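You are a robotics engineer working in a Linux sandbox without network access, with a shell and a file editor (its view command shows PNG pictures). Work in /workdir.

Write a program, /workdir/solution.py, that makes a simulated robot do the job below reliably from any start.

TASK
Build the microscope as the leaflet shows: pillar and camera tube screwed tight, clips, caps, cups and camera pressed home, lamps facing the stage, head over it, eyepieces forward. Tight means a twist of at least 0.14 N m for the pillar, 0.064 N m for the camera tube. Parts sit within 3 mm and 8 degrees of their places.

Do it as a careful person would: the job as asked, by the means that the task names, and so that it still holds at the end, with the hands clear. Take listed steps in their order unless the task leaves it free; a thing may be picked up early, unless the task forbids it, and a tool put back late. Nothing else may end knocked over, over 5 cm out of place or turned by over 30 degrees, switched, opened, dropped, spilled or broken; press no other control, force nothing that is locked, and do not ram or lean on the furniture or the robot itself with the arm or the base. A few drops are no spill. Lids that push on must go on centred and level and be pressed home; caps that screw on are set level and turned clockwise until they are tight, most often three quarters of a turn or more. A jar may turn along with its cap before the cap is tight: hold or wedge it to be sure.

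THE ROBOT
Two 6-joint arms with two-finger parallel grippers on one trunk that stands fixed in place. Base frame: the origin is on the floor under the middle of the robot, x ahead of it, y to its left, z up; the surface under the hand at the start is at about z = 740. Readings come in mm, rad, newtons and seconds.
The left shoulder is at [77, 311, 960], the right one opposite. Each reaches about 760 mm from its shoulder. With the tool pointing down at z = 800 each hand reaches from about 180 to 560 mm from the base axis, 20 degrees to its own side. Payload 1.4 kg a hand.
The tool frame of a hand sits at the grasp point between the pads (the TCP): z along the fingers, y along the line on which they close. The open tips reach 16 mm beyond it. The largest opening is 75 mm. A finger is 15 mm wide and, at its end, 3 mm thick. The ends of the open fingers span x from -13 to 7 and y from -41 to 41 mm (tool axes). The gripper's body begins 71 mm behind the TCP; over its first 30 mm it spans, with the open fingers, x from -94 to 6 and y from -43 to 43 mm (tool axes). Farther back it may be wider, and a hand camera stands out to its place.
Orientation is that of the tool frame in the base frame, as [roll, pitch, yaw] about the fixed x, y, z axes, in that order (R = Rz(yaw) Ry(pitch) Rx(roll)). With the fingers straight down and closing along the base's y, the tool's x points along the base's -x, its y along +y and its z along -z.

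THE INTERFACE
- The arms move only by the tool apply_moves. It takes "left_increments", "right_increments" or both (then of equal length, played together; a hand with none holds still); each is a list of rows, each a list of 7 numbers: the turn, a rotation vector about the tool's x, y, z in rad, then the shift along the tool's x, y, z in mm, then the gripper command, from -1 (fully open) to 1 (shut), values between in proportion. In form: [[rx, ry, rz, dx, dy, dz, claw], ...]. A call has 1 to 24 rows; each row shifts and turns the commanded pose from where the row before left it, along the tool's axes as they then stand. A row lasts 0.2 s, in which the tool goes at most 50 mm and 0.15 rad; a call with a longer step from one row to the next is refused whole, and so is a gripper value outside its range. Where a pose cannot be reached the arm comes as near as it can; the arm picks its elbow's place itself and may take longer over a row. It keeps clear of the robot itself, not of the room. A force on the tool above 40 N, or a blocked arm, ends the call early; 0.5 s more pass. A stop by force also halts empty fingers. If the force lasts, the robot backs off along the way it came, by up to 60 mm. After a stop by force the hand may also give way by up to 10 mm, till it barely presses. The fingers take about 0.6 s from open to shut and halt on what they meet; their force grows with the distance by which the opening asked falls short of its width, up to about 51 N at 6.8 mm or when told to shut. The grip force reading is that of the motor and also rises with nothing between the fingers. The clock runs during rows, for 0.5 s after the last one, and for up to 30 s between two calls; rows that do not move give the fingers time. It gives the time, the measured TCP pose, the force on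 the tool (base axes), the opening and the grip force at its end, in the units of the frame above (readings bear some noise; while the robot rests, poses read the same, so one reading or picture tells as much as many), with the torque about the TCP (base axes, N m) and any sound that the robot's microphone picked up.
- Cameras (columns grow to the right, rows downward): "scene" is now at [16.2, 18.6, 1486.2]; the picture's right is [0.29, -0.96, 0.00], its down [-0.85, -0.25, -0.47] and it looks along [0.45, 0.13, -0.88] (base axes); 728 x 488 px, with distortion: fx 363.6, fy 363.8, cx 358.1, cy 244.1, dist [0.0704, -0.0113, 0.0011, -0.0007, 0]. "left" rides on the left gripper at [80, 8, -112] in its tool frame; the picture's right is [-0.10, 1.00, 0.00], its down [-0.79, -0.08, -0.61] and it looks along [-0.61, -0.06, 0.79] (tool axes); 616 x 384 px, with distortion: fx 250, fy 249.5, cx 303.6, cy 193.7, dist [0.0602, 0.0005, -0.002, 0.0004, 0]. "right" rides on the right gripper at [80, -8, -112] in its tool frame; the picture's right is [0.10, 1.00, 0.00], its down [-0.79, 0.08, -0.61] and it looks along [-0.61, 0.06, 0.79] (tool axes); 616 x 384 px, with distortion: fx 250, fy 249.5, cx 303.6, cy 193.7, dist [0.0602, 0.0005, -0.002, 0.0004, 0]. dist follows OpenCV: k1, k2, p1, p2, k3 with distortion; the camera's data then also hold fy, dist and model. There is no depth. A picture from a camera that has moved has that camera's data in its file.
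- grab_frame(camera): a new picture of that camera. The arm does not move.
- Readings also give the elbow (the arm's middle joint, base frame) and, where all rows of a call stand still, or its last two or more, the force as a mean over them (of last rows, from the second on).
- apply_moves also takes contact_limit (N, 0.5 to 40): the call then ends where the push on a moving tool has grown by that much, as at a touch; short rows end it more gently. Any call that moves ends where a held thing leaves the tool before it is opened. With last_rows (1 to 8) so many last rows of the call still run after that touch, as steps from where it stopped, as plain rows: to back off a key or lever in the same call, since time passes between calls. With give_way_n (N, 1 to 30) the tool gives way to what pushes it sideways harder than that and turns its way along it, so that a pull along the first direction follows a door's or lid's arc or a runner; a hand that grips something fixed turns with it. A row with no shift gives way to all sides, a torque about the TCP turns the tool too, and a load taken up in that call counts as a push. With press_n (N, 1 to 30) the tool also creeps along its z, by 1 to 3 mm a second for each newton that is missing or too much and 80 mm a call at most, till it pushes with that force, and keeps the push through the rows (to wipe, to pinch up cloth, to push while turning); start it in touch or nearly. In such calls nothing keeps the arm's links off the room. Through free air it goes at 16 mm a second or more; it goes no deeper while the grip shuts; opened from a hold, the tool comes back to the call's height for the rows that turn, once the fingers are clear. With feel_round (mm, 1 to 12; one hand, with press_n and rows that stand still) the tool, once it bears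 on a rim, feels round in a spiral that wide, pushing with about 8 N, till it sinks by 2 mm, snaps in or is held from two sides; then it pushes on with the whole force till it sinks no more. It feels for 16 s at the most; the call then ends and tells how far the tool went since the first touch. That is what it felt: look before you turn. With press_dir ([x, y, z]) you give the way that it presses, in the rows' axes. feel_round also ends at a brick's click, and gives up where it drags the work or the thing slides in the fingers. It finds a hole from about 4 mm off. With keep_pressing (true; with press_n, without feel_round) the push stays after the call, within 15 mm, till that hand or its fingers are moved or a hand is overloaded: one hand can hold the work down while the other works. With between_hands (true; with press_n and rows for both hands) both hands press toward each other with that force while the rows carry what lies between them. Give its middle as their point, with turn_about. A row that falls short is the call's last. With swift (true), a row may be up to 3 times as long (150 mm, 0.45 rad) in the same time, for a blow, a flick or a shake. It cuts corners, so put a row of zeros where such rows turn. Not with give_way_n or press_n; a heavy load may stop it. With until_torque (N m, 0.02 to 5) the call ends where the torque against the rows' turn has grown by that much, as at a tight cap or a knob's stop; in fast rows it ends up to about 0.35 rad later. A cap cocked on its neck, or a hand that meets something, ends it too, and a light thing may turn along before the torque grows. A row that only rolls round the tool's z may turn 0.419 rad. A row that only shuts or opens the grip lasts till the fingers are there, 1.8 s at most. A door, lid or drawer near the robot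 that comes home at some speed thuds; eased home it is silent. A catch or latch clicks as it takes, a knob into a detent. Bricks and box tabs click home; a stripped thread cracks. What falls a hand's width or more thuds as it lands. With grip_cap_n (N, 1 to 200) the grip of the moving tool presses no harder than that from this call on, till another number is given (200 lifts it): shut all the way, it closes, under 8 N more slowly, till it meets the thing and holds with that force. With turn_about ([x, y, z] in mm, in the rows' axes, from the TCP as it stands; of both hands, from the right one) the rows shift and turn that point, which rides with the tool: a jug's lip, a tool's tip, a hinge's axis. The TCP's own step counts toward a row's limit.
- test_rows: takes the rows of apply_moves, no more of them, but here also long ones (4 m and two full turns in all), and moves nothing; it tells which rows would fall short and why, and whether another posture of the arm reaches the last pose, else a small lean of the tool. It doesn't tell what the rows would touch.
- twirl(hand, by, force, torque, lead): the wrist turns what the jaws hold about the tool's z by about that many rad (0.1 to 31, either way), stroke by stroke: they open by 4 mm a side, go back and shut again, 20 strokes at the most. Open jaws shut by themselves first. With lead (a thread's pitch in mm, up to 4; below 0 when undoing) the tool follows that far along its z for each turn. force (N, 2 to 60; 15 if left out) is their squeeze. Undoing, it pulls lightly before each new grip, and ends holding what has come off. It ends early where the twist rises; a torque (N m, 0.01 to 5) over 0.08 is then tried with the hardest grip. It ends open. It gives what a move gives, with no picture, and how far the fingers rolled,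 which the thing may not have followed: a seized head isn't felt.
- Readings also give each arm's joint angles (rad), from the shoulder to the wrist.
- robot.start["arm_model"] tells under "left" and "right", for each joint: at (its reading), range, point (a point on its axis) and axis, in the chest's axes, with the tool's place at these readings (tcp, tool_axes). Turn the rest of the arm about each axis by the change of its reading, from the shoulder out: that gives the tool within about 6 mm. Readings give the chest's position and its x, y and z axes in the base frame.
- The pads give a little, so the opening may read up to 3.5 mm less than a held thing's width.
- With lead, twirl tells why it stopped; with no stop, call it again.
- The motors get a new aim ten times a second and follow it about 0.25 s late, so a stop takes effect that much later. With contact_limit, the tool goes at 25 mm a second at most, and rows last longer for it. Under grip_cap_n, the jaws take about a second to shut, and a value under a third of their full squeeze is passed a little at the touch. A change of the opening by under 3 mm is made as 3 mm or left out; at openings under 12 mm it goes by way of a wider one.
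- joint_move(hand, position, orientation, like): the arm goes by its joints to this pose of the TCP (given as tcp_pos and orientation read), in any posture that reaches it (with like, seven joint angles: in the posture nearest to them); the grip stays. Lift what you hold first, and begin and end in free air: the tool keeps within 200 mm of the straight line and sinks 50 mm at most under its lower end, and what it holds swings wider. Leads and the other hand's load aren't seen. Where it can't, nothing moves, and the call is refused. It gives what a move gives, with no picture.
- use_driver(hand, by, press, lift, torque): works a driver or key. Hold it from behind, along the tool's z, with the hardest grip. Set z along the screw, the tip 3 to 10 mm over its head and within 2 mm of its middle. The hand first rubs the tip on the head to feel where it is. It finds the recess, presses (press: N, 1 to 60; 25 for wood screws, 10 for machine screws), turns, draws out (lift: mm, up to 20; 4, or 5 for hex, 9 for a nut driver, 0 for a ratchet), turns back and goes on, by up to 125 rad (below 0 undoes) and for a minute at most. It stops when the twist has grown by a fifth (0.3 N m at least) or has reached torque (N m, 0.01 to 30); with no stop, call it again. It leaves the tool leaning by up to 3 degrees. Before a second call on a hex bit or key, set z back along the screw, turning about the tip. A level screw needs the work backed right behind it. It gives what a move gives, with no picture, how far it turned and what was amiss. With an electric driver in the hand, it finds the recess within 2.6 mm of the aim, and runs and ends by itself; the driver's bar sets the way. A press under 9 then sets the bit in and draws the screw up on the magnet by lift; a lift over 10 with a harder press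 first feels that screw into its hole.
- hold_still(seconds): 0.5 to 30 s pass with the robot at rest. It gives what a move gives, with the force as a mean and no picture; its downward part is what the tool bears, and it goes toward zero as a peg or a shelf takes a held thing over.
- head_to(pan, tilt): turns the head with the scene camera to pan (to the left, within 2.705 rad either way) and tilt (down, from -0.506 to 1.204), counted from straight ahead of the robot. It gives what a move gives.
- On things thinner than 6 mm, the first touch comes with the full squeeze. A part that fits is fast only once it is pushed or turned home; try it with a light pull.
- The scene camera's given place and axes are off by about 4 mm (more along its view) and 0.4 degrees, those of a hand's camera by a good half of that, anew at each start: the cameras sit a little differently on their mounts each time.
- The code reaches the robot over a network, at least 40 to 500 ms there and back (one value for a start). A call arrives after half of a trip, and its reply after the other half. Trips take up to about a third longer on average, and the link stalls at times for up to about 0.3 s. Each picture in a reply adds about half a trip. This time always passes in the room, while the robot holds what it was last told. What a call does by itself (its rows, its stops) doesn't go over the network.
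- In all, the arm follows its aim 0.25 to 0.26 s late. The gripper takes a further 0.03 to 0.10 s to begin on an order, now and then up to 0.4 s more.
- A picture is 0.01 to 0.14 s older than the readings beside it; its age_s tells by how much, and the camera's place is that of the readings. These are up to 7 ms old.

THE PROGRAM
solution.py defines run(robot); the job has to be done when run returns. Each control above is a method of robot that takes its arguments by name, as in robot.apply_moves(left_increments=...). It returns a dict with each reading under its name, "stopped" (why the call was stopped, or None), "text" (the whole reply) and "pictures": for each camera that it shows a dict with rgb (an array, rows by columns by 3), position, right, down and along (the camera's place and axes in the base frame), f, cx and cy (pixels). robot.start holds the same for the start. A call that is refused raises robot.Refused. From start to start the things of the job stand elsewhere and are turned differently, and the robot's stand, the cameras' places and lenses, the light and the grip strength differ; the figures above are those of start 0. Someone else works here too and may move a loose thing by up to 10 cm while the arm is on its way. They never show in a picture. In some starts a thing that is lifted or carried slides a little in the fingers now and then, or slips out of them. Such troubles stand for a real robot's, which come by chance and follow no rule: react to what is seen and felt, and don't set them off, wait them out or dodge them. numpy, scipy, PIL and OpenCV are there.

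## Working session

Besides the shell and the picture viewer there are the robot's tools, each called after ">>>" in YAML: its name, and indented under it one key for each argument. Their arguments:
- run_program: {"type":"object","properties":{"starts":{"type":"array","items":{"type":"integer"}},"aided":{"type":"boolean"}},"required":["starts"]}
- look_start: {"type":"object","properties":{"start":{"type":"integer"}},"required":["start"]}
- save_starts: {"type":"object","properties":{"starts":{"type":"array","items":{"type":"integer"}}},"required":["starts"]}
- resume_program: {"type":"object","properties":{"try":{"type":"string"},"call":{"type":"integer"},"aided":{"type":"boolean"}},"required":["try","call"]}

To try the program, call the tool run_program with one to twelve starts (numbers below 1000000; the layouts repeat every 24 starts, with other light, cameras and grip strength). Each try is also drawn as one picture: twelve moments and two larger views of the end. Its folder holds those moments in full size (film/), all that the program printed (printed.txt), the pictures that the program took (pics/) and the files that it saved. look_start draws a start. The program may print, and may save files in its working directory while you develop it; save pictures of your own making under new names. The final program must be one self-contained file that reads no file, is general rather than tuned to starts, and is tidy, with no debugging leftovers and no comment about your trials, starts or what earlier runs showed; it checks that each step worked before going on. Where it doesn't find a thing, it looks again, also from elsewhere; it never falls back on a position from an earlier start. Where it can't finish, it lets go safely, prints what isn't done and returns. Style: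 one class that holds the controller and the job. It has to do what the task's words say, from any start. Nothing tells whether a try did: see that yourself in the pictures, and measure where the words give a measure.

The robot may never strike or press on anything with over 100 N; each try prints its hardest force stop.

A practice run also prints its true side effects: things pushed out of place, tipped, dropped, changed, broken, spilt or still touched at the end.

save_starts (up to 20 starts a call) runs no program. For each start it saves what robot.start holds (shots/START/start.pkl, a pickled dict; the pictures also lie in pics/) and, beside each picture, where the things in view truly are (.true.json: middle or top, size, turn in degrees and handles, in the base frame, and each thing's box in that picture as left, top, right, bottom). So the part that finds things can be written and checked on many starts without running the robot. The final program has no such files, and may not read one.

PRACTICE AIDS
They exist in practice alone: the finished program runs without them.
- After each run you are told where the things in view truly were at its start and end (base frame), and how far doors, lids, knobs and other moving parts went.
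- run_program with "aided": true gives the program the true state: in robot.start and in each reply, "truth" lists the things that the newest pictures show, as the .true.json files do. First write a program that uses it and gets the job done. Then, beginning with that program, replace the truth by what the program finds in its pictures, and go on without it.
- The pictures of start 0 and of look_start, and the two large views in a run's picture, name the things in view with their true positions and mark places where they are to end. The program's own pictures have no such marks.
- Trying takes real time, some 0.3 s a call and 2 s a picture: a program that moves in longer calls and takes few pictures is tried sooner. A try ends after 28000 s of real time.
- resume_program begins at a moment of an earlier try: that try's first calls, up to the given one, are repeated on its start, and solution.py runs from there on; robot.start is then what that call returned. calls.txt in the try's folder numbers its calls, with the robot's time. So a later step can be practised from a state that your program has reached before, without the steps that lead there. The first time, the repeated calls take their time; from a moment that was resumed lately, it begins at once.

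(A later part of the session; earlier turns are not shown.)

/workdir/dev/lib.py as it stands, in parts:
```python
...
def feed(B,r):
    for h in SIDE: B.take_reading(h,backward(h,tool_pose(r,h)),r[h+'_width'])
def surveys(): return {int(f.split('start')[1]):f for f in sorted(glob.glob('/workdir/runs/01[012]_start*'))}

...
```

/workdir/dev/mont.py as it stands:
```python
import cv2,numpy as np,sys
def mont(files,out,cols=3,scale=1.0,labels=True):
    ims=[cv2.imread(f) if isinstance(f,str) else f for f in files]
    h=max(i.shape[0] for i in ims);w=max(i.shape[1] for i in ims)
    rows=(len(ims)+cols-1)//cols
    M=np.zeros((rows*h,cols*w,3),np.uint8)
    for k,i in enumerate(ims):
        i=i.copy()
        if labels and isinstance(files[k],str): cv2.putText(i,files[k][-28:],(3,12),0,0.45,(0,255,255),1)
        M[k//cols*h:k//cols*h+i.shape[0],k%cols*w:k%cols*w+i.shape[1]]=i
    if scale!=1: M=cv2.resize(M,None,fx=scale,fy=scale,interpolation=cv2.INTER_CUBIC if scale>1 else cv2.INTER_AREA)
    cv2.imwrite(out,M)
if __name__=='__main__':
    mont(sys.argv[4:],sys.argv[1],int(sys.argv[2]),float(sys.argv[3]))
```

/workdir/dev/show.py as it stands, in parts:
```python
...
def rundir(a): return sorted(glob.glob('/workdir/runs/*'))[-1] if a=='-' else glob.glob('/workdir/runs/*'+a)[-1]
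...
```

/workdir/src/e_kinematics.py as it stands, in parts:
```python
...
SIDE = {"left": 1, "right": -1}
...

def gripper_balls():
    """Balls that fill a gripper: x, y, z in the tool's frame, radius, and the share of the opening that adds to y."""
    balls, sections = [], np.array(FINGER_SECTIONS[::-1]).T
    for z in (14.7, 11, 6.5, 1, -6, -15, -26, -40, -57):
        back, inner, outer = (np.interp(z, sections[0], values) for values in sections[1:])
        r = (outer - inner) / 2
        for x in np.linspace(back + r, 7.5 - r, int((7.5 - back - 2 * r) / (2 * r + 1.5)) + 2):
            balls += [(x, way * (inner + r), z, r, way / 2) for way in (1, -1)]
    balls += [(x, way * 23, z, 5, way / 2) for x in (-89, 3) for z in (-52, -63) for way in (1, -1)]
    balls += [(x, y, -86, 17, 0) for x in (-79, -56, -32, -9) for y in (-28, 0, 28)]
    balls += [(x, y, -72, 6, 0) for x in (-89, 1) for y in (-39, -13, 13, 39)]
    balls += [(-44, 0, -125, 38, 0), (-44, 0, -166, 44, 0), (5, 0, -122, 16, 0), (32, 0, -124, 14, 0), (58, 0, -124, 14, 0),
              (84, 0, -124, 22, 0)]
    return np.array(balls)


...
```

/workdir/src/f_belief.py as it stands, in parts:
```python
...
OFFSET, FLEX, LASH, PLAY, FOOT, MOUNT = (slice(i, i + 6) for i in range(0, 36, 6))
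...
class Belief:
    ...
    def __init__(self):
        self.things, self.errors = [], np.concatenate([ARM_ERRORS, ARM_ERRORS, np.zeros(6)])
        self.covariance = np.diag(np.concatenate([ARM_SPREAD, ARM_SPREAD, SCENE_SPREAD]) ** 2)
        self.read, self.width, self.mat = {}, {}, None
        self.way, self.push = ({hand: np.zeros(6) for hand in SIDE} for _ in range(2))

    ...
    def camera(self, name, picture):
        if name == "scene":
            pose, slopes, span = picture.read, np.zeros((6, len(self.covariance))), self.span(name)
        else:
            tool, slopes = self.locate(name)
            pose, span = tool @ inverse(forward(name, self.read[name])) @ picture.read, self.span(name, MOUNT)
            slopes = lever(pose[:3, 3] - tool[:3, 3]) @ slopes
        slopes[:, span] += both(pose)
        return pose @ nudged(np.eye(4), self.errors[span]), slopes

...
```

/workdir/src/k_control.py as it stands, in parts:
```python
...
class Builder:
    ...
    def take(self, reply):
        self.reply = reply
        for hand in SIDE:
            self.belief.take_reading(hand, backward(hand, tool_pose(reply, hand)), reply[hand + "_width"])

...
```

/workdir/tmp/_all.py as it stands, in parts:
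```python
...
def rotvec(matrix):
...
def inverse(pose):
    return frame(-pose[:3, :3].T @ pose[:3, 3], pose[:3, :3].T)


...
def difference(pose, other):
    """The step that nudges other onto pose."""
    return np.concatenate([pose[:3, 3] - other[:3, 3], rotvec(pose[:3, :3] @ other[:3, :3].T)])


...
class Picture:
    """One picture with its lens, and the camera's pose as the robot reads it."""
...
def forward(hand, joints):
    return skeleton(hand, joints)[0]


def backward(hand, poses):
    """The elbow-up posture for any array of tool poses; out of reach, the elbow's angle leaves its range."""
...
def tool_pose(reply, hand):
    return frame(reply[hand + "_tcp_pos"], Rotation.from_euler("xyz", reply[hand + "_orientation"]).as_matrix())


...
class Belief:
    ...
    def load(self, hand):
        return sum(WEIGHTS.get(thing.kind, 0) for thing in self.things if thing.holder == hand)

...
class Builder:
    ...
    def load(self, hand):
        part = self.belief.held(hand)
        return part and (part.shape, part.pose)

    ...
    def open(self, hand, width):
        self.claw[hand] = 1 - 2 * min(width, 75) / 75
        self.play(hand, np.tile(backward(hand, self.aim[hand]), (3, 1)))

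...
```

>>> run_program:
  starts: [1]

```text
start 1: the program ran to its end; ended at 281 s after 247 calls; force stops 0; side effects: none; picture: runs/016_start1/film.png
truly, at the start (base frame, mm): microscope base middle [477.0, 32.0, 760.0], turned -85.0 degrees; blue filter middle [314.0, 437.0, 755.0], turned -90.0 degrees; stage plate middle [314.0, 357.0, 756.0], turned -90.0 degrees; spot lamp middle [406.0, 304.0, 749.0], turned -136.0 degrees; spot lamp middle [217.0, 173.0, 748.0], turned -2.0 degrees; spacer sleeve middle [581.0, 160.0, 775.0], turned 168.0 degrees; focus arm middle [528.0, 301.0, 763.0], turned -126.0 degrees; microscope head middle [501.0, -168.0, 811.0], turned -90.0 degrees; eyepiece middle [292.0, -184.0, 763.0], turned 124.0 degrees; eyepiece middle [290.0, 53.0, 763.0], turned -174.0 degrees; stage clip middle [501.0, 416.0, 745.0], turned -33.0 degrees; stage clip middle [365.0, 263.0, 750.0], turned -153.0 degrees; pillar middle [519.0, -268.0, 824.0], turned -90.0 degrees; pillar cap middle [379.0, -164.0, 748.0], turned -174.0 degrees; camera tube middle [307.0, -98.0, 755.0], turned 133.0 degrees; microscope camera middle [370.0, -222.0, 758.0], turned 128.0 degrees
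truly, at the end (base frame, mm): microscope base middle [477.0, 32.0, 760.0], turned -85.0 degrees; blue filter middle [314.0, 437.0, 755.0], turned -90.0 degrees; stage plate middle [314.0, 357.0, 756.0], turned -90.0 degrees; spot lamp middle [406.0, 304.0, 749.0], turned -136.0 degrees; spot lamp middle [217.0, 173.0, 748.0], turned -2.0 degrees; spacer sleeve middle [581.0, 160.0, 775.0], turned 168.0 degrees; focus arm middle [528.0, 301.0, 763.0], turned -126.0 degrees; microscope head middle [501.0, -168.0, 811.0], turned -90.0 degrees; eyepiece middle [292.0, -184.0, 763.0], turned 124.0 degrees; eyepiece middle [290.0, 53.0, 763.0], turned -174.0 degrees; stage clip middle [501.0, 416.0, 745.0], turned -33.0 degrees; stage clip middle [365.0, 263.0, 750.0], turned -153.0 degrees; pillar middle [519.0, -268.0, 824.0], turned -90.0 degrees; pillar cap middle [379.0, -164.0, 748.0], turned -174.0 degrees; camera tube middle [307.0, -98.0, 755.0], turned 133.0 degrees; microscope camera middle [370.0, -222.0, 758.0], turned 128.0 degrees
```

```bash
cd /workdir && cat > dev/t28.py <<'E'
from show import *
out=pickle.load(open(rundir('-')+'/out.pkl','rb')); ims=[]
for h in SIDE:
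    A=np.array([o[1] for o in out if o[0]==h]); R=np.array([o[2] for o in out if o[0]==h]); L=np.array([o[3] for o in out if o[0]==h]); F=np.array([o[4] for o in out if o[0]==h])
    im=np.full((6*130,760,3),255,np.uint8)
    for j in range(6):
        y0=65+130*j; lag=(A-R-L)[:,j]*1e3
        for v,c in((0,(200,200,200)),(F[0,j]*1e3,(200,200,255)),(-F[0,j]*1e3,(200,200,255))): cv2.line(im,(0,int(y0-4*v)),(760,int(y0-4*v)),c)
        for i,v in enumerate(lag): cv2.circle(im,(10+6*i,int(y0-4*v)),2,(0,0,0) if i and abs(R[i,j]-R[i-1,j])>3e-4 else (255,120,0),-1)
    ims.append(im); print(F[0]*1e3); print((np.diff(R,axis=0)[64:84]*1e3).T.round(1))
cv2.imwrite('/workdir/tmp/m.png',np.hstack(ims))
E
cd dev; python t28.py
```

```text
[ 4.19 13.04  7.19  7.9   6.62  5.88]
[[ 0.1  2.9  1.2 -0.1  1.5  0.2  0.2  2.   1.4  0.3 -0.1  1.5  0.  -0.1  3.   0.8 -0.2  3.   0.5  1.1]
 [ 0.4  0.2 -0.  -0.3  5.1 -1.3 -0.2  2.7  0.2 -1.3  1.7  7.8 -0.   0.6  2.6 -2.4 -0.8  3.5 -0.8  4.8]
 [-0.6  3.4  0.3  0.9 -3.6  2.5  0.3  0.   0.5  5.  -1.5  2.4 -0.4 -0.9 -1.6 17.3  0.  -5.5  1.7 -0.8]
 [ 0.2 -5.1  0.3 -1.  11.9 -3.1 -0.1  4.  -0.4 -1.9  1.7  3.5  0.4  0.3  2.  -6.5  0.7  7.8 -1.8 11.2]
 [ 0.   1.9  1.2 -0.9  2.   0.7  0.1  7.3  0.6 -0.9 -0.6  2.1  0.  -0.   2.1  0.2 -0.1  3.5 -2.5  0.3]
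 [ 0.1  0.6  4.7 -2.   1.5 -0.1  0.2  2.9  1.3 -0.3  0.2  4.2  0.  -0.1  2.3 -1.7 -0.2  5.5 -1.5  4. ]]
[ 5.02 17.32  8.7   7.93  8.46  7.2 ]
[[ 1.1  0.9  0.8  0.6  0.6  2.6  0.6  0.   2.7  2.   0.1  2.4  0.3  0.8  0.   1.1 -0.1  1.2 -0.1  3.8]
 [ 0.2  1.3 -4.7  1.1  1.6 -0.4  1.8 -2.9  2.9  0.5 -1.8  0.6 -0.3  4.4  0.  -0.   4.8 -1.9  2.1  2.4]
 [ 0.8  3.5 16.  -2.1 -1.   2.4 -3.5  6.3 -6.1 -1.3  8.8 -0.6  0.5 -3.   0.4  0.4 -3.4 12.3 -1.5 -3.4]
 [ 2.1  1.9 -5.5  1.6 -0.9  4.2  2.6 -5.5 12.2  0.3 -7.1  2.9 -0.3  6.2 -0.4 -0.5  3.9 -5.5  7.9  0.5]
 [ 0.7  4.4  1.1 -0.9  0.4  0.6  4.9 -0.3  1.8  0.6  0.1  4.   0.2 -0.1  0.   3.2 -1.5  0.6 -0.1 -0.7]
 [-0.1  2.4  1.7 -1.2  0.5  0.   3.3 -0.1  0.9  0.9  0.1  5.4  0.2 -0.   0.   5.4 -2.3  1.1  0.6 -1.6]]
```

View /workdir/tmp/m.png

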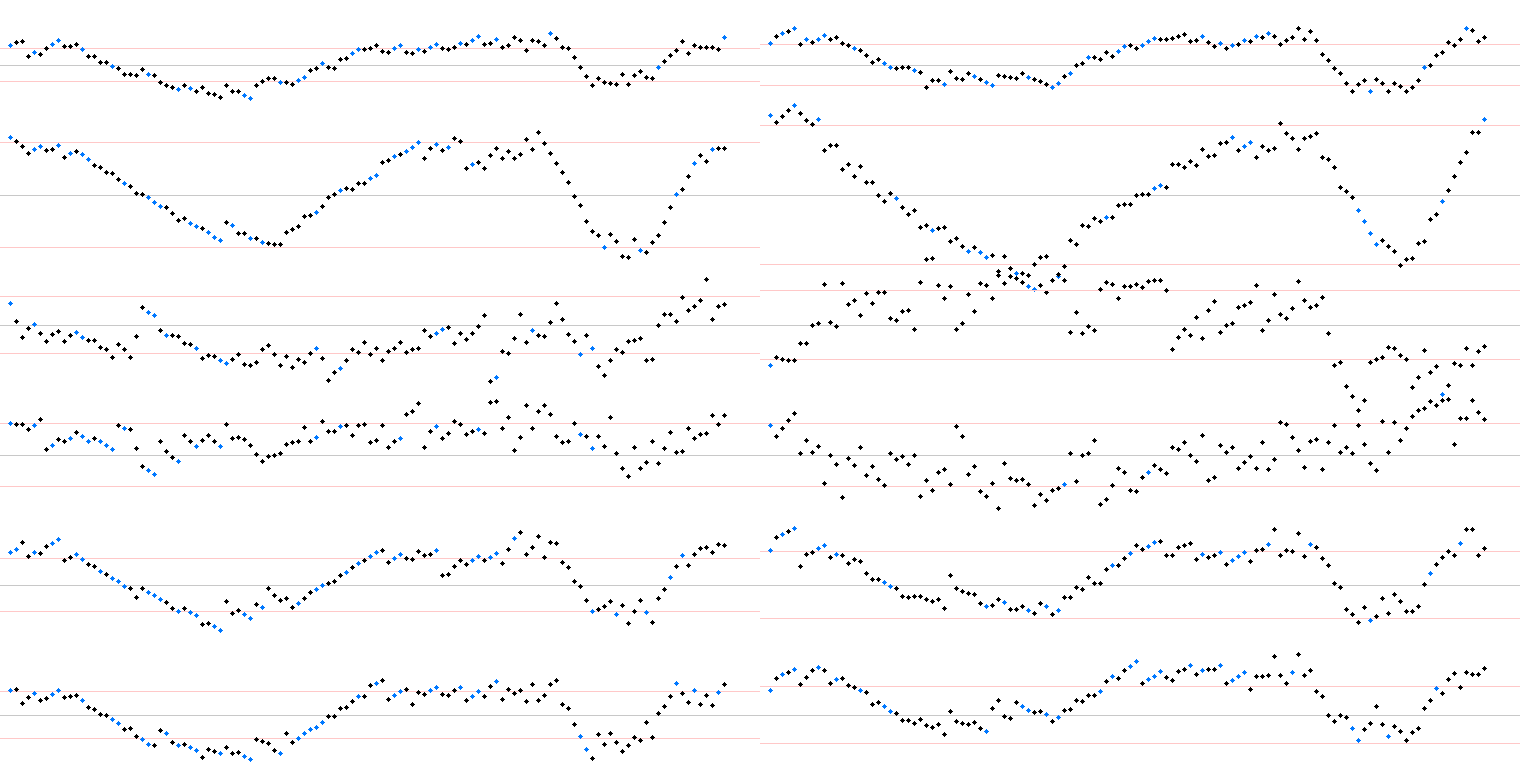

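```bash
cd /workdir && cat > dev/t28.py <<'E'
from show import *
out=pickle.load(open(rundir('016_start1')+'/out.pkl','rb')); ims=[]
for h in ['left']:
    A=np.array([o[1] for o in out if o[0]==h]); R=np.array([o[2] for o in out if o[0]==h]); J=np.array([o[5] for o in out if o[0]==h])
    print(J[0],R[0],J.shape); print(repr(J[64:66]))
    print((np.diff(J,axis=0)[60:90]*1e3).T.round(0).astype(int))
    print((np.diff(R,axis=0)[60:90]*1e3).T.round(0).astype(int))
    print(np.diff(forward(h,R)[60:90,:3,3],axis=0).T.round(1))
E
cd dev; python t28.py; tail -3 ../runs/016_start1/calls.txt | cut -c1-600
```

```text
[ 0.5   0.5   0.    1.31  0.9   1.37 -0.3 ] [-0.5   0.5   1.31  0.9   0.2   0.3 ] (120, 7)
array([[ 0.51,  0.5 ,  0.  ,  1.31,  0.9 ,  1.38, -0.29],
       [ 0.51,  0.5 ,  0.  ,  1.31,  0.9 ,  1.38, -0.29]])
[[ 0 -2 -2  0  0 -2 -1  0 -2  0  0 -2 -2  0  0 -1  0  0 -2 -2  0 -3 -2  0 -4 -5  0 -3 -4 -2]
 [ 0 -1  1  0  0  0  0  0  4  0  0  2  0  0  0 10  0  0  0  0  0  0  0  7  0  0  5  0  6  5]
 [ 0  0  0  0  0  0  0  0  0  0  0  0  0  0  0  0  0  0  0  0  0  0  0  0  0  0  0  0  0  0]
 [ 0 -2  0  0  0  3  0  0  0  0  0  0  2  2  0  2  0  0  0 14 -2  2  0 -2  0  7  0  0  5  2]
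 [ 0  0  7  0  0 -6  0  0  9  0  0  4  0 -2  0  5  0  0  0 -2  0  4  0 10 -1 -2  9  0  1  4]
 [ 0 -1 -2  0  0 -2 -2  0  0  0  0 -8  0  0  0 -4  0  0  0  0  0 -3  0  0  0 -7 -2  0 -9  0]
 [ 0  0 -5  0  0 -2 -3  0  2  0  0 -4 -2  0  0 -5  0  0  0  0  0 -5  0 -4  0 -7  0 -5 -3  0]]
[[ 0  3  1  0  0  3  1  0  1  0  0  2  1  0  0  1  0  0  3  1  0  3  1  1  4  5  1  3  4  0]
 [ 0 -2  1  0  0  0  0  0  5 -1  0  3  0 -1  2  8  0  1  3 -2 -1  4 -1  5  2 -1  5 -1  6  6]
 [-1  4 -1  0 -1  3  0  1 -4  3  0  0  0  5 -2  2  0 -1 -2 17  0 -6  2 -1 -3 10  0  4  3  0]
 [ 1 -3  6  0  0 -5  0 -1 12 -3  0  4  0 -2  2  4  0  0  2 -7  1  8 -2 11  0 -5  9 -1  1  5]
 [ 0  1  4  0  0  2  1 -1  2  1  0  7  1 -1 -1  2  0  0  2  0  0  4 -2  0  2  8  1  0  8 -1]
 [ 0  0  6  0  0  1  5 -2  2  0  0  3  1  0  0  4  0  0  2 -2  0  5 -2  4  2  6 -1  7  2  0]]
[[ 0.1  0.3 -0.9  0.   0.1  0.9  0.2  0.  -1.5  0.1  0.  -0.9  0.3 -0.5 -0.  -1.   0.   0.1  0.5 -2.2 -0.2  0.1  0.3 -1.9  1.5 -0.4 -2.   0.3 -0.9]
 [ 0.1  1.1  0.7  0.  -0.   0.7  0.5 -0.   1.3 -0.1  0.1  0.3  0.5  0.6  0.1  1.1  0.  -0.1  1.   1.5 -0.   1.1  0.5  1.7  0.9  1.7  1.   1.8  1. ]
 [ 0.1 -0.1 -0.2 -0.1  0.  -0.8 -0.1 -0.1 -1.8 -0.   0.  -1.3 -0.2 -0.9 -0.4 -4.3  0.1  0.  -0.7 -3.9  0.3 -0.2 -0.1 -2.4  0.1 -2.3 -2.7 -0.7 -3.3]]
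245 274.1 s apply_moves
246 279.5 s apply_moves
247 280.6 s apply_moves
```

```bash
cd /workdir && cat > dev/t29.py <<'E'
from show import *
for s in (2,5,9,14,20):
    L=pickle.load(open(surveys()[s]+'/log.pkl','rb'))
    for h in SIDE:
        D=[];Cs=[]
        for e in L:
            r=e.get('r')
            if r is None: continue
            J=np.array(r[h+'_joint angles']); q=np.array([-J[0],J[1],J[3],J[4],math.pi/2-J[5],-J[6]])
            T=tool_pose(r,h); D.append(np.r_[backward(h,T)-q,difference(T,forward(h,q))])
            if 'pic' in e and e.get('tag')=='view' and e.get('hand')==h:
                p=Picture(e['pic']); Cs.append(np.r_[difference(inverse(T)@p.read,np.eye(4)),difference(inverse(forward(h,q))@p.read,np.eye(4))])
        D=np.array(D)*np.r_[[1e3]*6,1,1,1,[1e3]*3]; print(s,h,len(D),'mean',D.mean(0).round(1),'sd',D.std(0).round(2))
        if Cs: print('    cam sd',(np.std(Cs,0)*np.r_[1,1,1,[1e3]*3,1,1,1,[1e3]*3]).round(2))
print(L[3].keys(),{k:v for k,v in L[3]['r'].items() if 'chest' in k or 'left' in k})
E
cd dev; python t29.py
```

```text
2 left 18 mean [ 0.7 -0.7  0.3  0.   0.9 -0.3 -0.2  0.   0.  -0.1 -0.4 -0.3] sd [1.68 0.74 1.22 1.12 2.23 1.23 0.25 0.18 0.28 0.95 0.88 0.94]
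2 right 18 mean [ 390.5   -0.     0.6   -0.2   48.4 -838.4   -0.   117.9   -0.2   32.8   -0.   162.4] sd [ 602.4     0.76    1.2     1.29  142.03 1348.13    0.26  218.05    0.34  209.23    1.08 1308.49]
5 left 18 mean [ 0.7  0.5 -0.3 -0.3  1.4 -0.5  0.1 -0.1  0.  -0.3 -0.1 -0.3] sd [1.02 0.92 1.17 1.18 1.01 0.81 0.31 0.26 0.26 0.94 0.97 0.78]
5 right 18 mean [ 255.2   -0.2    0.2    0.  -283.5  836.3   -0.   196.1    0.1  322.1    0.1 -139.3] sd [ 553.63    0.84    1.39    1.26  370.34 1520.09    0.17  289.19    0.25  597.27    0.87 1240.11]
9 left 18 mean [ 0.3  0.3 -0.2  0.2  0.6  0.1  0.2 -0.  -0.1 -0.1  0.4 -0.2] sd [2.03 0.77 1.6  1.75 1.79 1.19 0.15 0.26 0.28 0.63 1.14 0.88]
9 right 18 mean [ 488.9    0.    -0.1    0.1   10.5   21.5    0.1  200.1    0.   148.4    0.3 -581.7] sd [ 773.03    1.04    1.47    1.7   212.31 1513.88    0.28  289.94    0.31  263.13    1.43 1150.23]
14 left 18 mean [-0.4 -0.   0.8 -0.5 -0.5  0.1  0.2  0.  -0.2  0.   0.3  0.4] sd [1.49 0.98 1.32 1.36 2.04 1.04 0.33 0.17 0.32 0.7  1.17 0.91]
14 right 18 mean [ 287.     0.2    0.1   -0.  -122.3  257.2    0.1  149.2   -0.1  178.7    0.1 -293.4] sd [ 529.3     1.06    1.26    1.62  201.15 1570.79    0.25  237.98    0.29  352.62    1.08 1434.73]
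20 left 18 mean [-1.1 -0.  -0.1  0.4 -1.1  0.5 -0.  -0.  -0.   0.2  0.2 -0.3] sd [2.1  0.99 1.73 1.46 2.08 0.97 0.25 0.31 0.3  0.62 1.1  0.8 ]
20 right 18 mean [215.2   0.4  -0.3   0.3 -68.1 -11.2   0.1 112.5   0.  -29.7   0.5 231.5] sd [ 612.55    0.7     1.28    1.44  195.73 1511.26    0.28  224.89    0.34  266.45    1.41 1394.62]Traceback (most recent call last):
  File "/workdir/dev/t29.py", line 15, in <module>
    print(L[3].keys(),{k:v for k,v in L[3]['r'].items() if 'chest' in k or 'left' in k})
                                      ~~~~^^^^^
KeyError: 'r'
```

```bash
cd /workdir && cat > dev/t29.py <<'E'
from show import *
for s in (2,5,9,14,20):
    L=pickle.load(open(surveys()[s]+'/log.pkl','rb'))
    for h in SIDE:
        D=[];Cs=[]
        for e in L:
            r=e.get('r')
            if r is None: continue
            J=np.array(r[h+'_joint angles']); w=SIDE[h]; q=np.array([-w*J[0],J[1],J[3],J[4],w*(math.pi/2-J[5]),-w*J[6]])
            T=tool_pose(r,h); D.append(difference(T,forward(h,q)))
            if 'pic' in e:
                p=Picture(e['pic'])
                if np.linalg.norm(p.read[:3,3]-T[:3,3])<150:
                    if not Cs: M=inverse(T)@p.read
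                    Cs.append(np.r_[difference(inverse(T)@p.read,M),difference(inverse(forward(h,q))@p.read,M)])
        D=np.array(D)*np.r_[1,1,1,[1e3]*3]; print(s,h,len(D),'mean',D.mean(0).round(1),'sd',D.std(0).round(2),'cam sd',(np.std(Cs,0)*np.r_[1,1,1,[1e3]*3,1,1,1,[1e3]*3]).round(2),M[:3,3],rotvec(M))
print({k:v for k,v in r.items() if 'chest' in k})
E
cd dev; python t29.py
```

```text
2 left 18 mean [-0.2  0.   0.  -0.1 -0.4 -0.3] sd [0.25 0.18 0.28 0.95 0.88 0.94] cam sd [0.57 0.38 0.18 0.98 0.67 0.48 0.5  0.37 0.24 1.35 0.97 0.89] [  79.43    7.07 -111.85] [-0.5  -0.55  1.6 ]
2 right 18 mean [-0.   0.1 -0.2  0.1  0.3  0.1] sd [0.26 0.3  0.34 0.65 1.22 1.15] cam sd [0.37 0.38 0.3  1.06 1.02 0.92 0.41 0.48 0.3  0.77 1.24 1.23] [  79.32   -8.43 -111.58] [-0.53 -0.49  1.42]
5 left 18 mean [ 0.1 -0.1  0.  -0.3 -0.1 -0.3] sd [0.31 0.26 0.26 0.94 0.97 0.78] cam sd [0.59 0.29 0.38 0.94 0.77 0.43 0.66 0.31 0.42 0.97 0.67 0.73] [  78.8     8.   -111.56] [-0.49 -0.55  1.6 ]
5 right 18 mean [-0.  -0.   0.1 -0.1  0.  -0.1] sd [0.17 0.22 0.25 0.62 0.81 1.43] cam sd [0.62 0.61 0.25 1.   1.21 0.52 0.67 0.48 0.25 1.07 0.95 0.63] [  78.67   -7.47 -111.31] [-0.53 -0.48  1.42]
9 left 18 mean [ 0.2 -0.  -0.1 -0.1  0.4 -0.2] sd [0.15 0.26 0.28 0.63 1.14 0.88] cam sd [0.53 0.37 0.25 1.13 0.42 0.51 0.47 0.24 0.27 0.6  0.37 0.88] [  79.62    6.97 -111.63] [-0.49 -0.55  1.6 ]
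9 right 18 mean [ 0.1  0.1  0.  -0.4  0.2 -0.1] sd [0.28 0.24 0.31 1.03 1.18 0.86] cam sd [0.62 0.7  0.2  0.81 0.92 0.49 0.51 0.79 0.3  0.75 0.96 0.76] [  79.87   -7.06 -111.92] [-0.53 -0.48  1.42]
14 left 18 mean [ 0.2  0.  -0.2  0.   0.3  0.4] sd [0.33 0.17 0.32 0.7  1.17 0.91] cam sd [0.34 0.49 0.26 1.25 1.   0.45 0.5  0.5  0.32 1.1  1.68 0.69] [  79.77    7.08 -111.36] [-0.5  -0.55  1.6 ]
14 right 18 mean [ 0.1  0.  -0.1  0.2  0.3 -0. ] sd [0.25 0.18 0.29 0.84 1.34 1.14] cam sd [0.72 0.36 0.15 1.08 1.34 0.79 0.78 0.34 0.31 1.51 1.03 0.56] [  80.1    -8.15 -112.31] [-0.53 -0.48  1.42]
20 left 18 mean [-0.  -0.  -0.   0.2  0.2 -0.3] sd [0.25 0.31 0.3  0.62 1.1  0.8 ] cam sd [0.52 0.57 0.24 0.96 1.23 0.72 0.6  0.58 0.27 1.13 0.75 0.44] [  80.07    7.84 -111.74] [-0.5  -0.55  1.6 ]
20 right 18 mean [ 0.1  0.1  0.  -0.   0.4  0.1] sd [0.28 0.19 0.34 0.84 1.2  0.75] cam sd [0.58 0.75 0.19 1.06 0.71 0.76 0.54 0.75 0.49 0.7  1.21 0.71] [  79.93   -6.91 -112.12] [-0.53 -0.49  1.42]
{'chest position': [0.0, -0.0, 960.1], 'chest axes': [[1.0, 0.0, 0.0], [0.0, 1.0, 0.0], [0.0, 0.0, 1.0]]}
```

```bash
cd /workdir && cat dev/t16.py; cat dev/t17.py | head -30
```

```text
from lib import *
out={}; AR=[]
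for s,f in surveys().items():
    if len(sys.argv)>1 and str(s) not in sys.argv[1:]: continue
    L=[e for e in pickle.load(open(f+'/log.pkl','rb')) if 'pic' in e]; B=Belief(); feed(B,L[0]['r']); t0=time.time(); TT=true_things(s)
    for k,p,ex in TT:
        B.add(k,p,doubt((3,3,0.05),(0.02,0.02,1)) if k=='base' else doubt((3,3,0.5),(0.3,0.3,2)) if 'tray' in k else doubt((3,3,0.7),(1,1,4)) if ex else doubt((4,4,4),(10,10,8)))
    sh={}; inn=[]; cams=[]
    for i,e in enumerate(L):
        feed(B,e['r']); pic=Picture(e['pic']); c=e['cam']; C0=B.camera(c,pic)[0]
        if c!='scene':
            for k in (0,1): sh.setdefault('finger',[]).append(B.observe(c,pic,k))
        for t in sorted(B.things,key=lambda t:(t.kind!='base','tray' in t.kind,-t.shape.radius)):
            r=B.observe(c,pic,t)
            if r is not None: sh.setdefault(t.kind,[]).append(r)
        C=B.camera(c,pic)[0]; d=difference(C,C0); p=C[:3,3]+300*C[:3,2]; inn.append(np.linalg.norm((lever(p-C[:3,3])@d)[:3])); cams.append(C)
    err=np.array([apply(B.pose(t),t.shape.middle)-apply(p,t.shape.middle) for t,(k,p,ex) in zip(B.things,TT)]); ok=np.array([ex and 'tray' not in k for k,p,ex in TT])
    P=np.array([apply(p,SHAPES[k].middle) for k,p,ex in TT]); A=np.zeros((ok.sum(),2,3)); A[:,0,0]=A[:,1,1]=1; A[:,0,2]=-P[ok,1]; A[:,1,2]=P[ok,0]-450; x=np.linalg.lstsq(A.reshape(-1,3),err[ok,:2].ravel(),rcond=None)[0]; res=err[ok].copy(); res[:,:2]-=A@x
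    print(s,'%.0fs'%(time.time()-t0),'innov',np.array(inn).round(1),'\n  gauge',x*[1,1,57],'rms',np.sqrt((res**2).mean(0)),'worst',[k for (k,p,e),o in zip(TT,ok) if o][np.linalg.norm(res,axis=1).argmax()],np.linalg.norm(res,axis=1).max().round(1))
    if len(sys.argv)>1: print({k:np.percentile([x for x in v if x is not None],[10,50]).round(2).tolist() for k,v in sh.items()})
    AR+=[B.errors[:30],B.errors[30:60]]; out[s]=dict(cams=cams,things=[(t.kind,B.pose(t)) for t in B.things],errors=B.errors)
AR=np.array(AR); sc=np.r_[[1e3]*18,1,1,1,1e3,1e3,1e3,1,1,1,1e3,1e3,1e3]
for n,a in (('left',AR[::2]),('right',AR[1::2])): print(n,'mean',(a.mean(0)*sc).round(1),'\n sd',(a.std(0)*sc).round(1))
if len(sys.argv)==1: pickle.dump(out,open('tmp/surveyfit.pkl','wb'))
from lib import *
# free camera fits against the true things
F=pickle.load(open('tmp/surveyfit.pkl','rb')); out={}
for s,f in surveys().items():
    L=[e for e in pickle.load(open(f+'/log.pkl','rb')) if 'pic' in e]; TT=true_things(s); B=Belief(); feed(B,L[0]['r'])
    for (k,p,ex),(k2,p2) in zip(TT,F[s]['things']): B.add(k,p if ex and 'tray' not in k else p2,doubt(1,1))
    B.errors=F[s]['errors']; V=[]
    for e,C in zip(L,F[s]['cams']):
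        feed(B,e['r']); pic=Picture(e['pic']); sc=B.scene()
        for it,sg in enumerate((2,0.7,0.5)):
            H=np.eye(6)*1e-6; g=np.zeros(6); per=[]
            for i,(k,p,ex) in enumerate(TT):
                if not ex or 'tray' in k: continue
                pr=doubt(sg,sg*0.5); r=align(pic,C,sc,i,pr)
                if r is None or r[3]<0.5: continue
                step,I,gr,sh=r; po=sc[i][1]; M=-lever(po[:3,3]-C[:3,3]); fl=doubt(0.45,0.6)
                A=np.linalg.inv(np.eye(6)+I@fl); H+=M.T@A@I@M; g+=M.T@A@gr; per.append((i,step))
            C=nudged(C,np.linalg.solve(H+np.linalg.inv(doubt(10,3)),g))
        V.append(dict(cam=e['cam'],C=C,H=H,read=pic.read,q={h:B.read[h] for h in SIDE},way=e['way'],per=per))
    out[s]=V
    print(s,[len(v['per']) for v in V],flush=True)
pickle.dump(out,open('tmp/freecams.pkl','wb'))
```

```bash
cd /workdir && cat > dev/sub.py <<'E'
def sub(f,a,b):
    f='/workdir/'+f; s=open(f).read(); assert s.count(a)==1,(f,a,s.count(a)); open(f,'w').write(s.replace(a,b))
def between(f,a,b,new):
    f='/workdir/'+f; s=open(f).read(); i=s.index(a); j=s.index(b,i) if b else len(s); open(f,'w').write(s[:i]+new+s[j:])
E
export OMP_NUM_THREADS=1; python dev/t16.py 2 5 9 14 20 3 | grep -A1 innov | cut -c1-150
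cd dev && python - <<'E'
from sub import *
sub('src/e_kinematics.py','''def gripper_balls(''','''def joint_angles(reply, hand):
    yaw, lift, _, elbow, pitch, swivel, roll = reply[hand + "_joint angles"]
    return np.array([yaw, lift, elbow, pitch, swivel - math.pi / 2, roll]) * np.where([1, 0, 0, 0, 1, 1], -SIDE[hand], 1)


def gripper_balls(''')
sub('src/f_belief.py','self.read, self.width, self.mat = {}, {}, None','self.read, self.width, self.mounts, self.mat = {}, {}, {}, None')
sub('src/f_belief.py','''            pose, span = tool @ inverse(forward(name, self.read[name])) @ picture.read, self.span(name, MOUNT)
''','''            mount = self.mounts.setdefault(name, inverse(forward(name, self.read[name])) @ picture.read)
            pose, span = tool @ mount, self.span(name, MOUNT)
''')
sub('src/k_control.py','backward(hand, tool_pose(reply, hand)), reply','joint_angles(reply, hand), reply')
sub('dev/lib.py','backward(h,tool_pose(r,h))','joint_angles(r,h)')
E
cd ..; python dev/t16.py 2 5 9 14 20 3 | grep -A1 innov | cut -c1-150
```

```text
2 2s innov [ 3.3 31.4  1.1  4.6  1.4  1.6  1.8  2.   1.9  9.1  2.2  2.   4.2  2.1  1.4  2.3  1.2  0.5] 
  gauge [ 0.2  -0.22  0.02] rms [0.74 1.35 0.51] worst sleeve 2.4
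--
3 2s innov [ 2.4 16.8  4.8  0.5  3.8  2.3  1.8  0.7  2.1  4.6  1.2  1.4  1.6  3.8  2.4  1.2  3.1  0.1] 
  gauge [ 0.09 -0.02 -0.01] rms [0.7  1.89 0.75] worst camera 2.7
--
5 2s innov [ 3.3 15.8  3.3  2.3  2.9  2.1  4.5  2.6  1.1 21.7  1.   1.2  3.   0.3  1.8  1.7  2.2  1.2] 
  gauge [-1.05 -1.11  0.19] rms [0.78 1.77 0.4 ] worst camera 3.0
--
9 2s innov [13.7 19.4  2.5  2.1  2.6  4.7  2.   0.8  3.2  9.   3.2  0.7  1.   2.2  3.7  1.1  1.   0.2] 
  gauge [-0.05 -0.07 -0.04] rms [0.9  1.9  0.59] worst clip 3.9
--
14 2s innov [ 2.4 17.6  1.4  2.7  2.7  1.4  1.6  4.2  1.9 10.7  1.7  1.   2.7  1.3  2.2  2.3  0.9  0.7] 
  gauge [-1.96 -1.85  0.22] rms [0.83 1.53 0.62] worst cap 2.9
--
20 2s innov [ 7.8  9.1  1.   2.2  1.8  2.9  1.9  2.3  1.5 13.6  2.5  1.3  3.9  3.5  3.2  1.1  2.6  0.7] 
  gauge [-0.13 -0.29 -0.01] rms [0.84 1.68 0.6 ] worst camera 4.1
2 2s innov [ 3.3 31.4  2.   4.4  1.9  1.   2.1  1.7  1.7  9.1  1.2  1.2  3.1  1.7  2.1  2.5  0.5  0.5] 
  gauge [ 0.2  -0.23  0.01] rms [0.72 1.31 0.51] worst sleeve 2.3
--
3 2s innov [ 2.4 16.9  4.5  0.9  3.6  3.3  2.1  0.7  2.7  4.6  1.3  1.9  2.3  3.2  1.8  1.2  2.5  0.1] 
  gauge [ 0.07 -0.02 -0.01] rms [0.71 1.87 0.73] worst plate 2.8
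--
5 2s innov [ 3.3 15.8  2.2  1.9  4.2  2.2  4.9  3.9  0.6 21.7  1.6  1.6  1.8  1.8  1.3  1.3  0.9  1.2] 
  gauge [-1.09 -1.12  0.19] rms [0.77 1.73 0.38] worst camera 2.9
--
9 2s innov [13.7 19.4  1.8  1.2  2.8  4.6  2.2  0.7  3.2  9.   3.8  1.   1.2  1.7  2.9  1.9  1.2  0.2] 
  gauge [-0.07 -0.07 -0.04] rms [0.86 1.88 0.58] worst clip 3.8
--
14 2s innov [ 2.4 17.6  1.3  3.3  3.   1.9  1.3  3.4  0.5 10.4  1.8  3.2  3.1  0.9  1.4  2.5  1.1  0.7] 
  gauge [-1.83 -2.45  0.22] rms [0.8  1.48 0.64] worst cap 2.8
--
20 2s innov [ 7.8  9.1  1.8  2.1  2.8  1.4  2.   2.1  1.2 13.7  2.2  1.6  3.4  3.7  3.1  1.7  2.5  0.8] 
  gauge [-0.13 -0.28 -0.02] rms [0.84 1.7  0.59] worst camera 4.1
```

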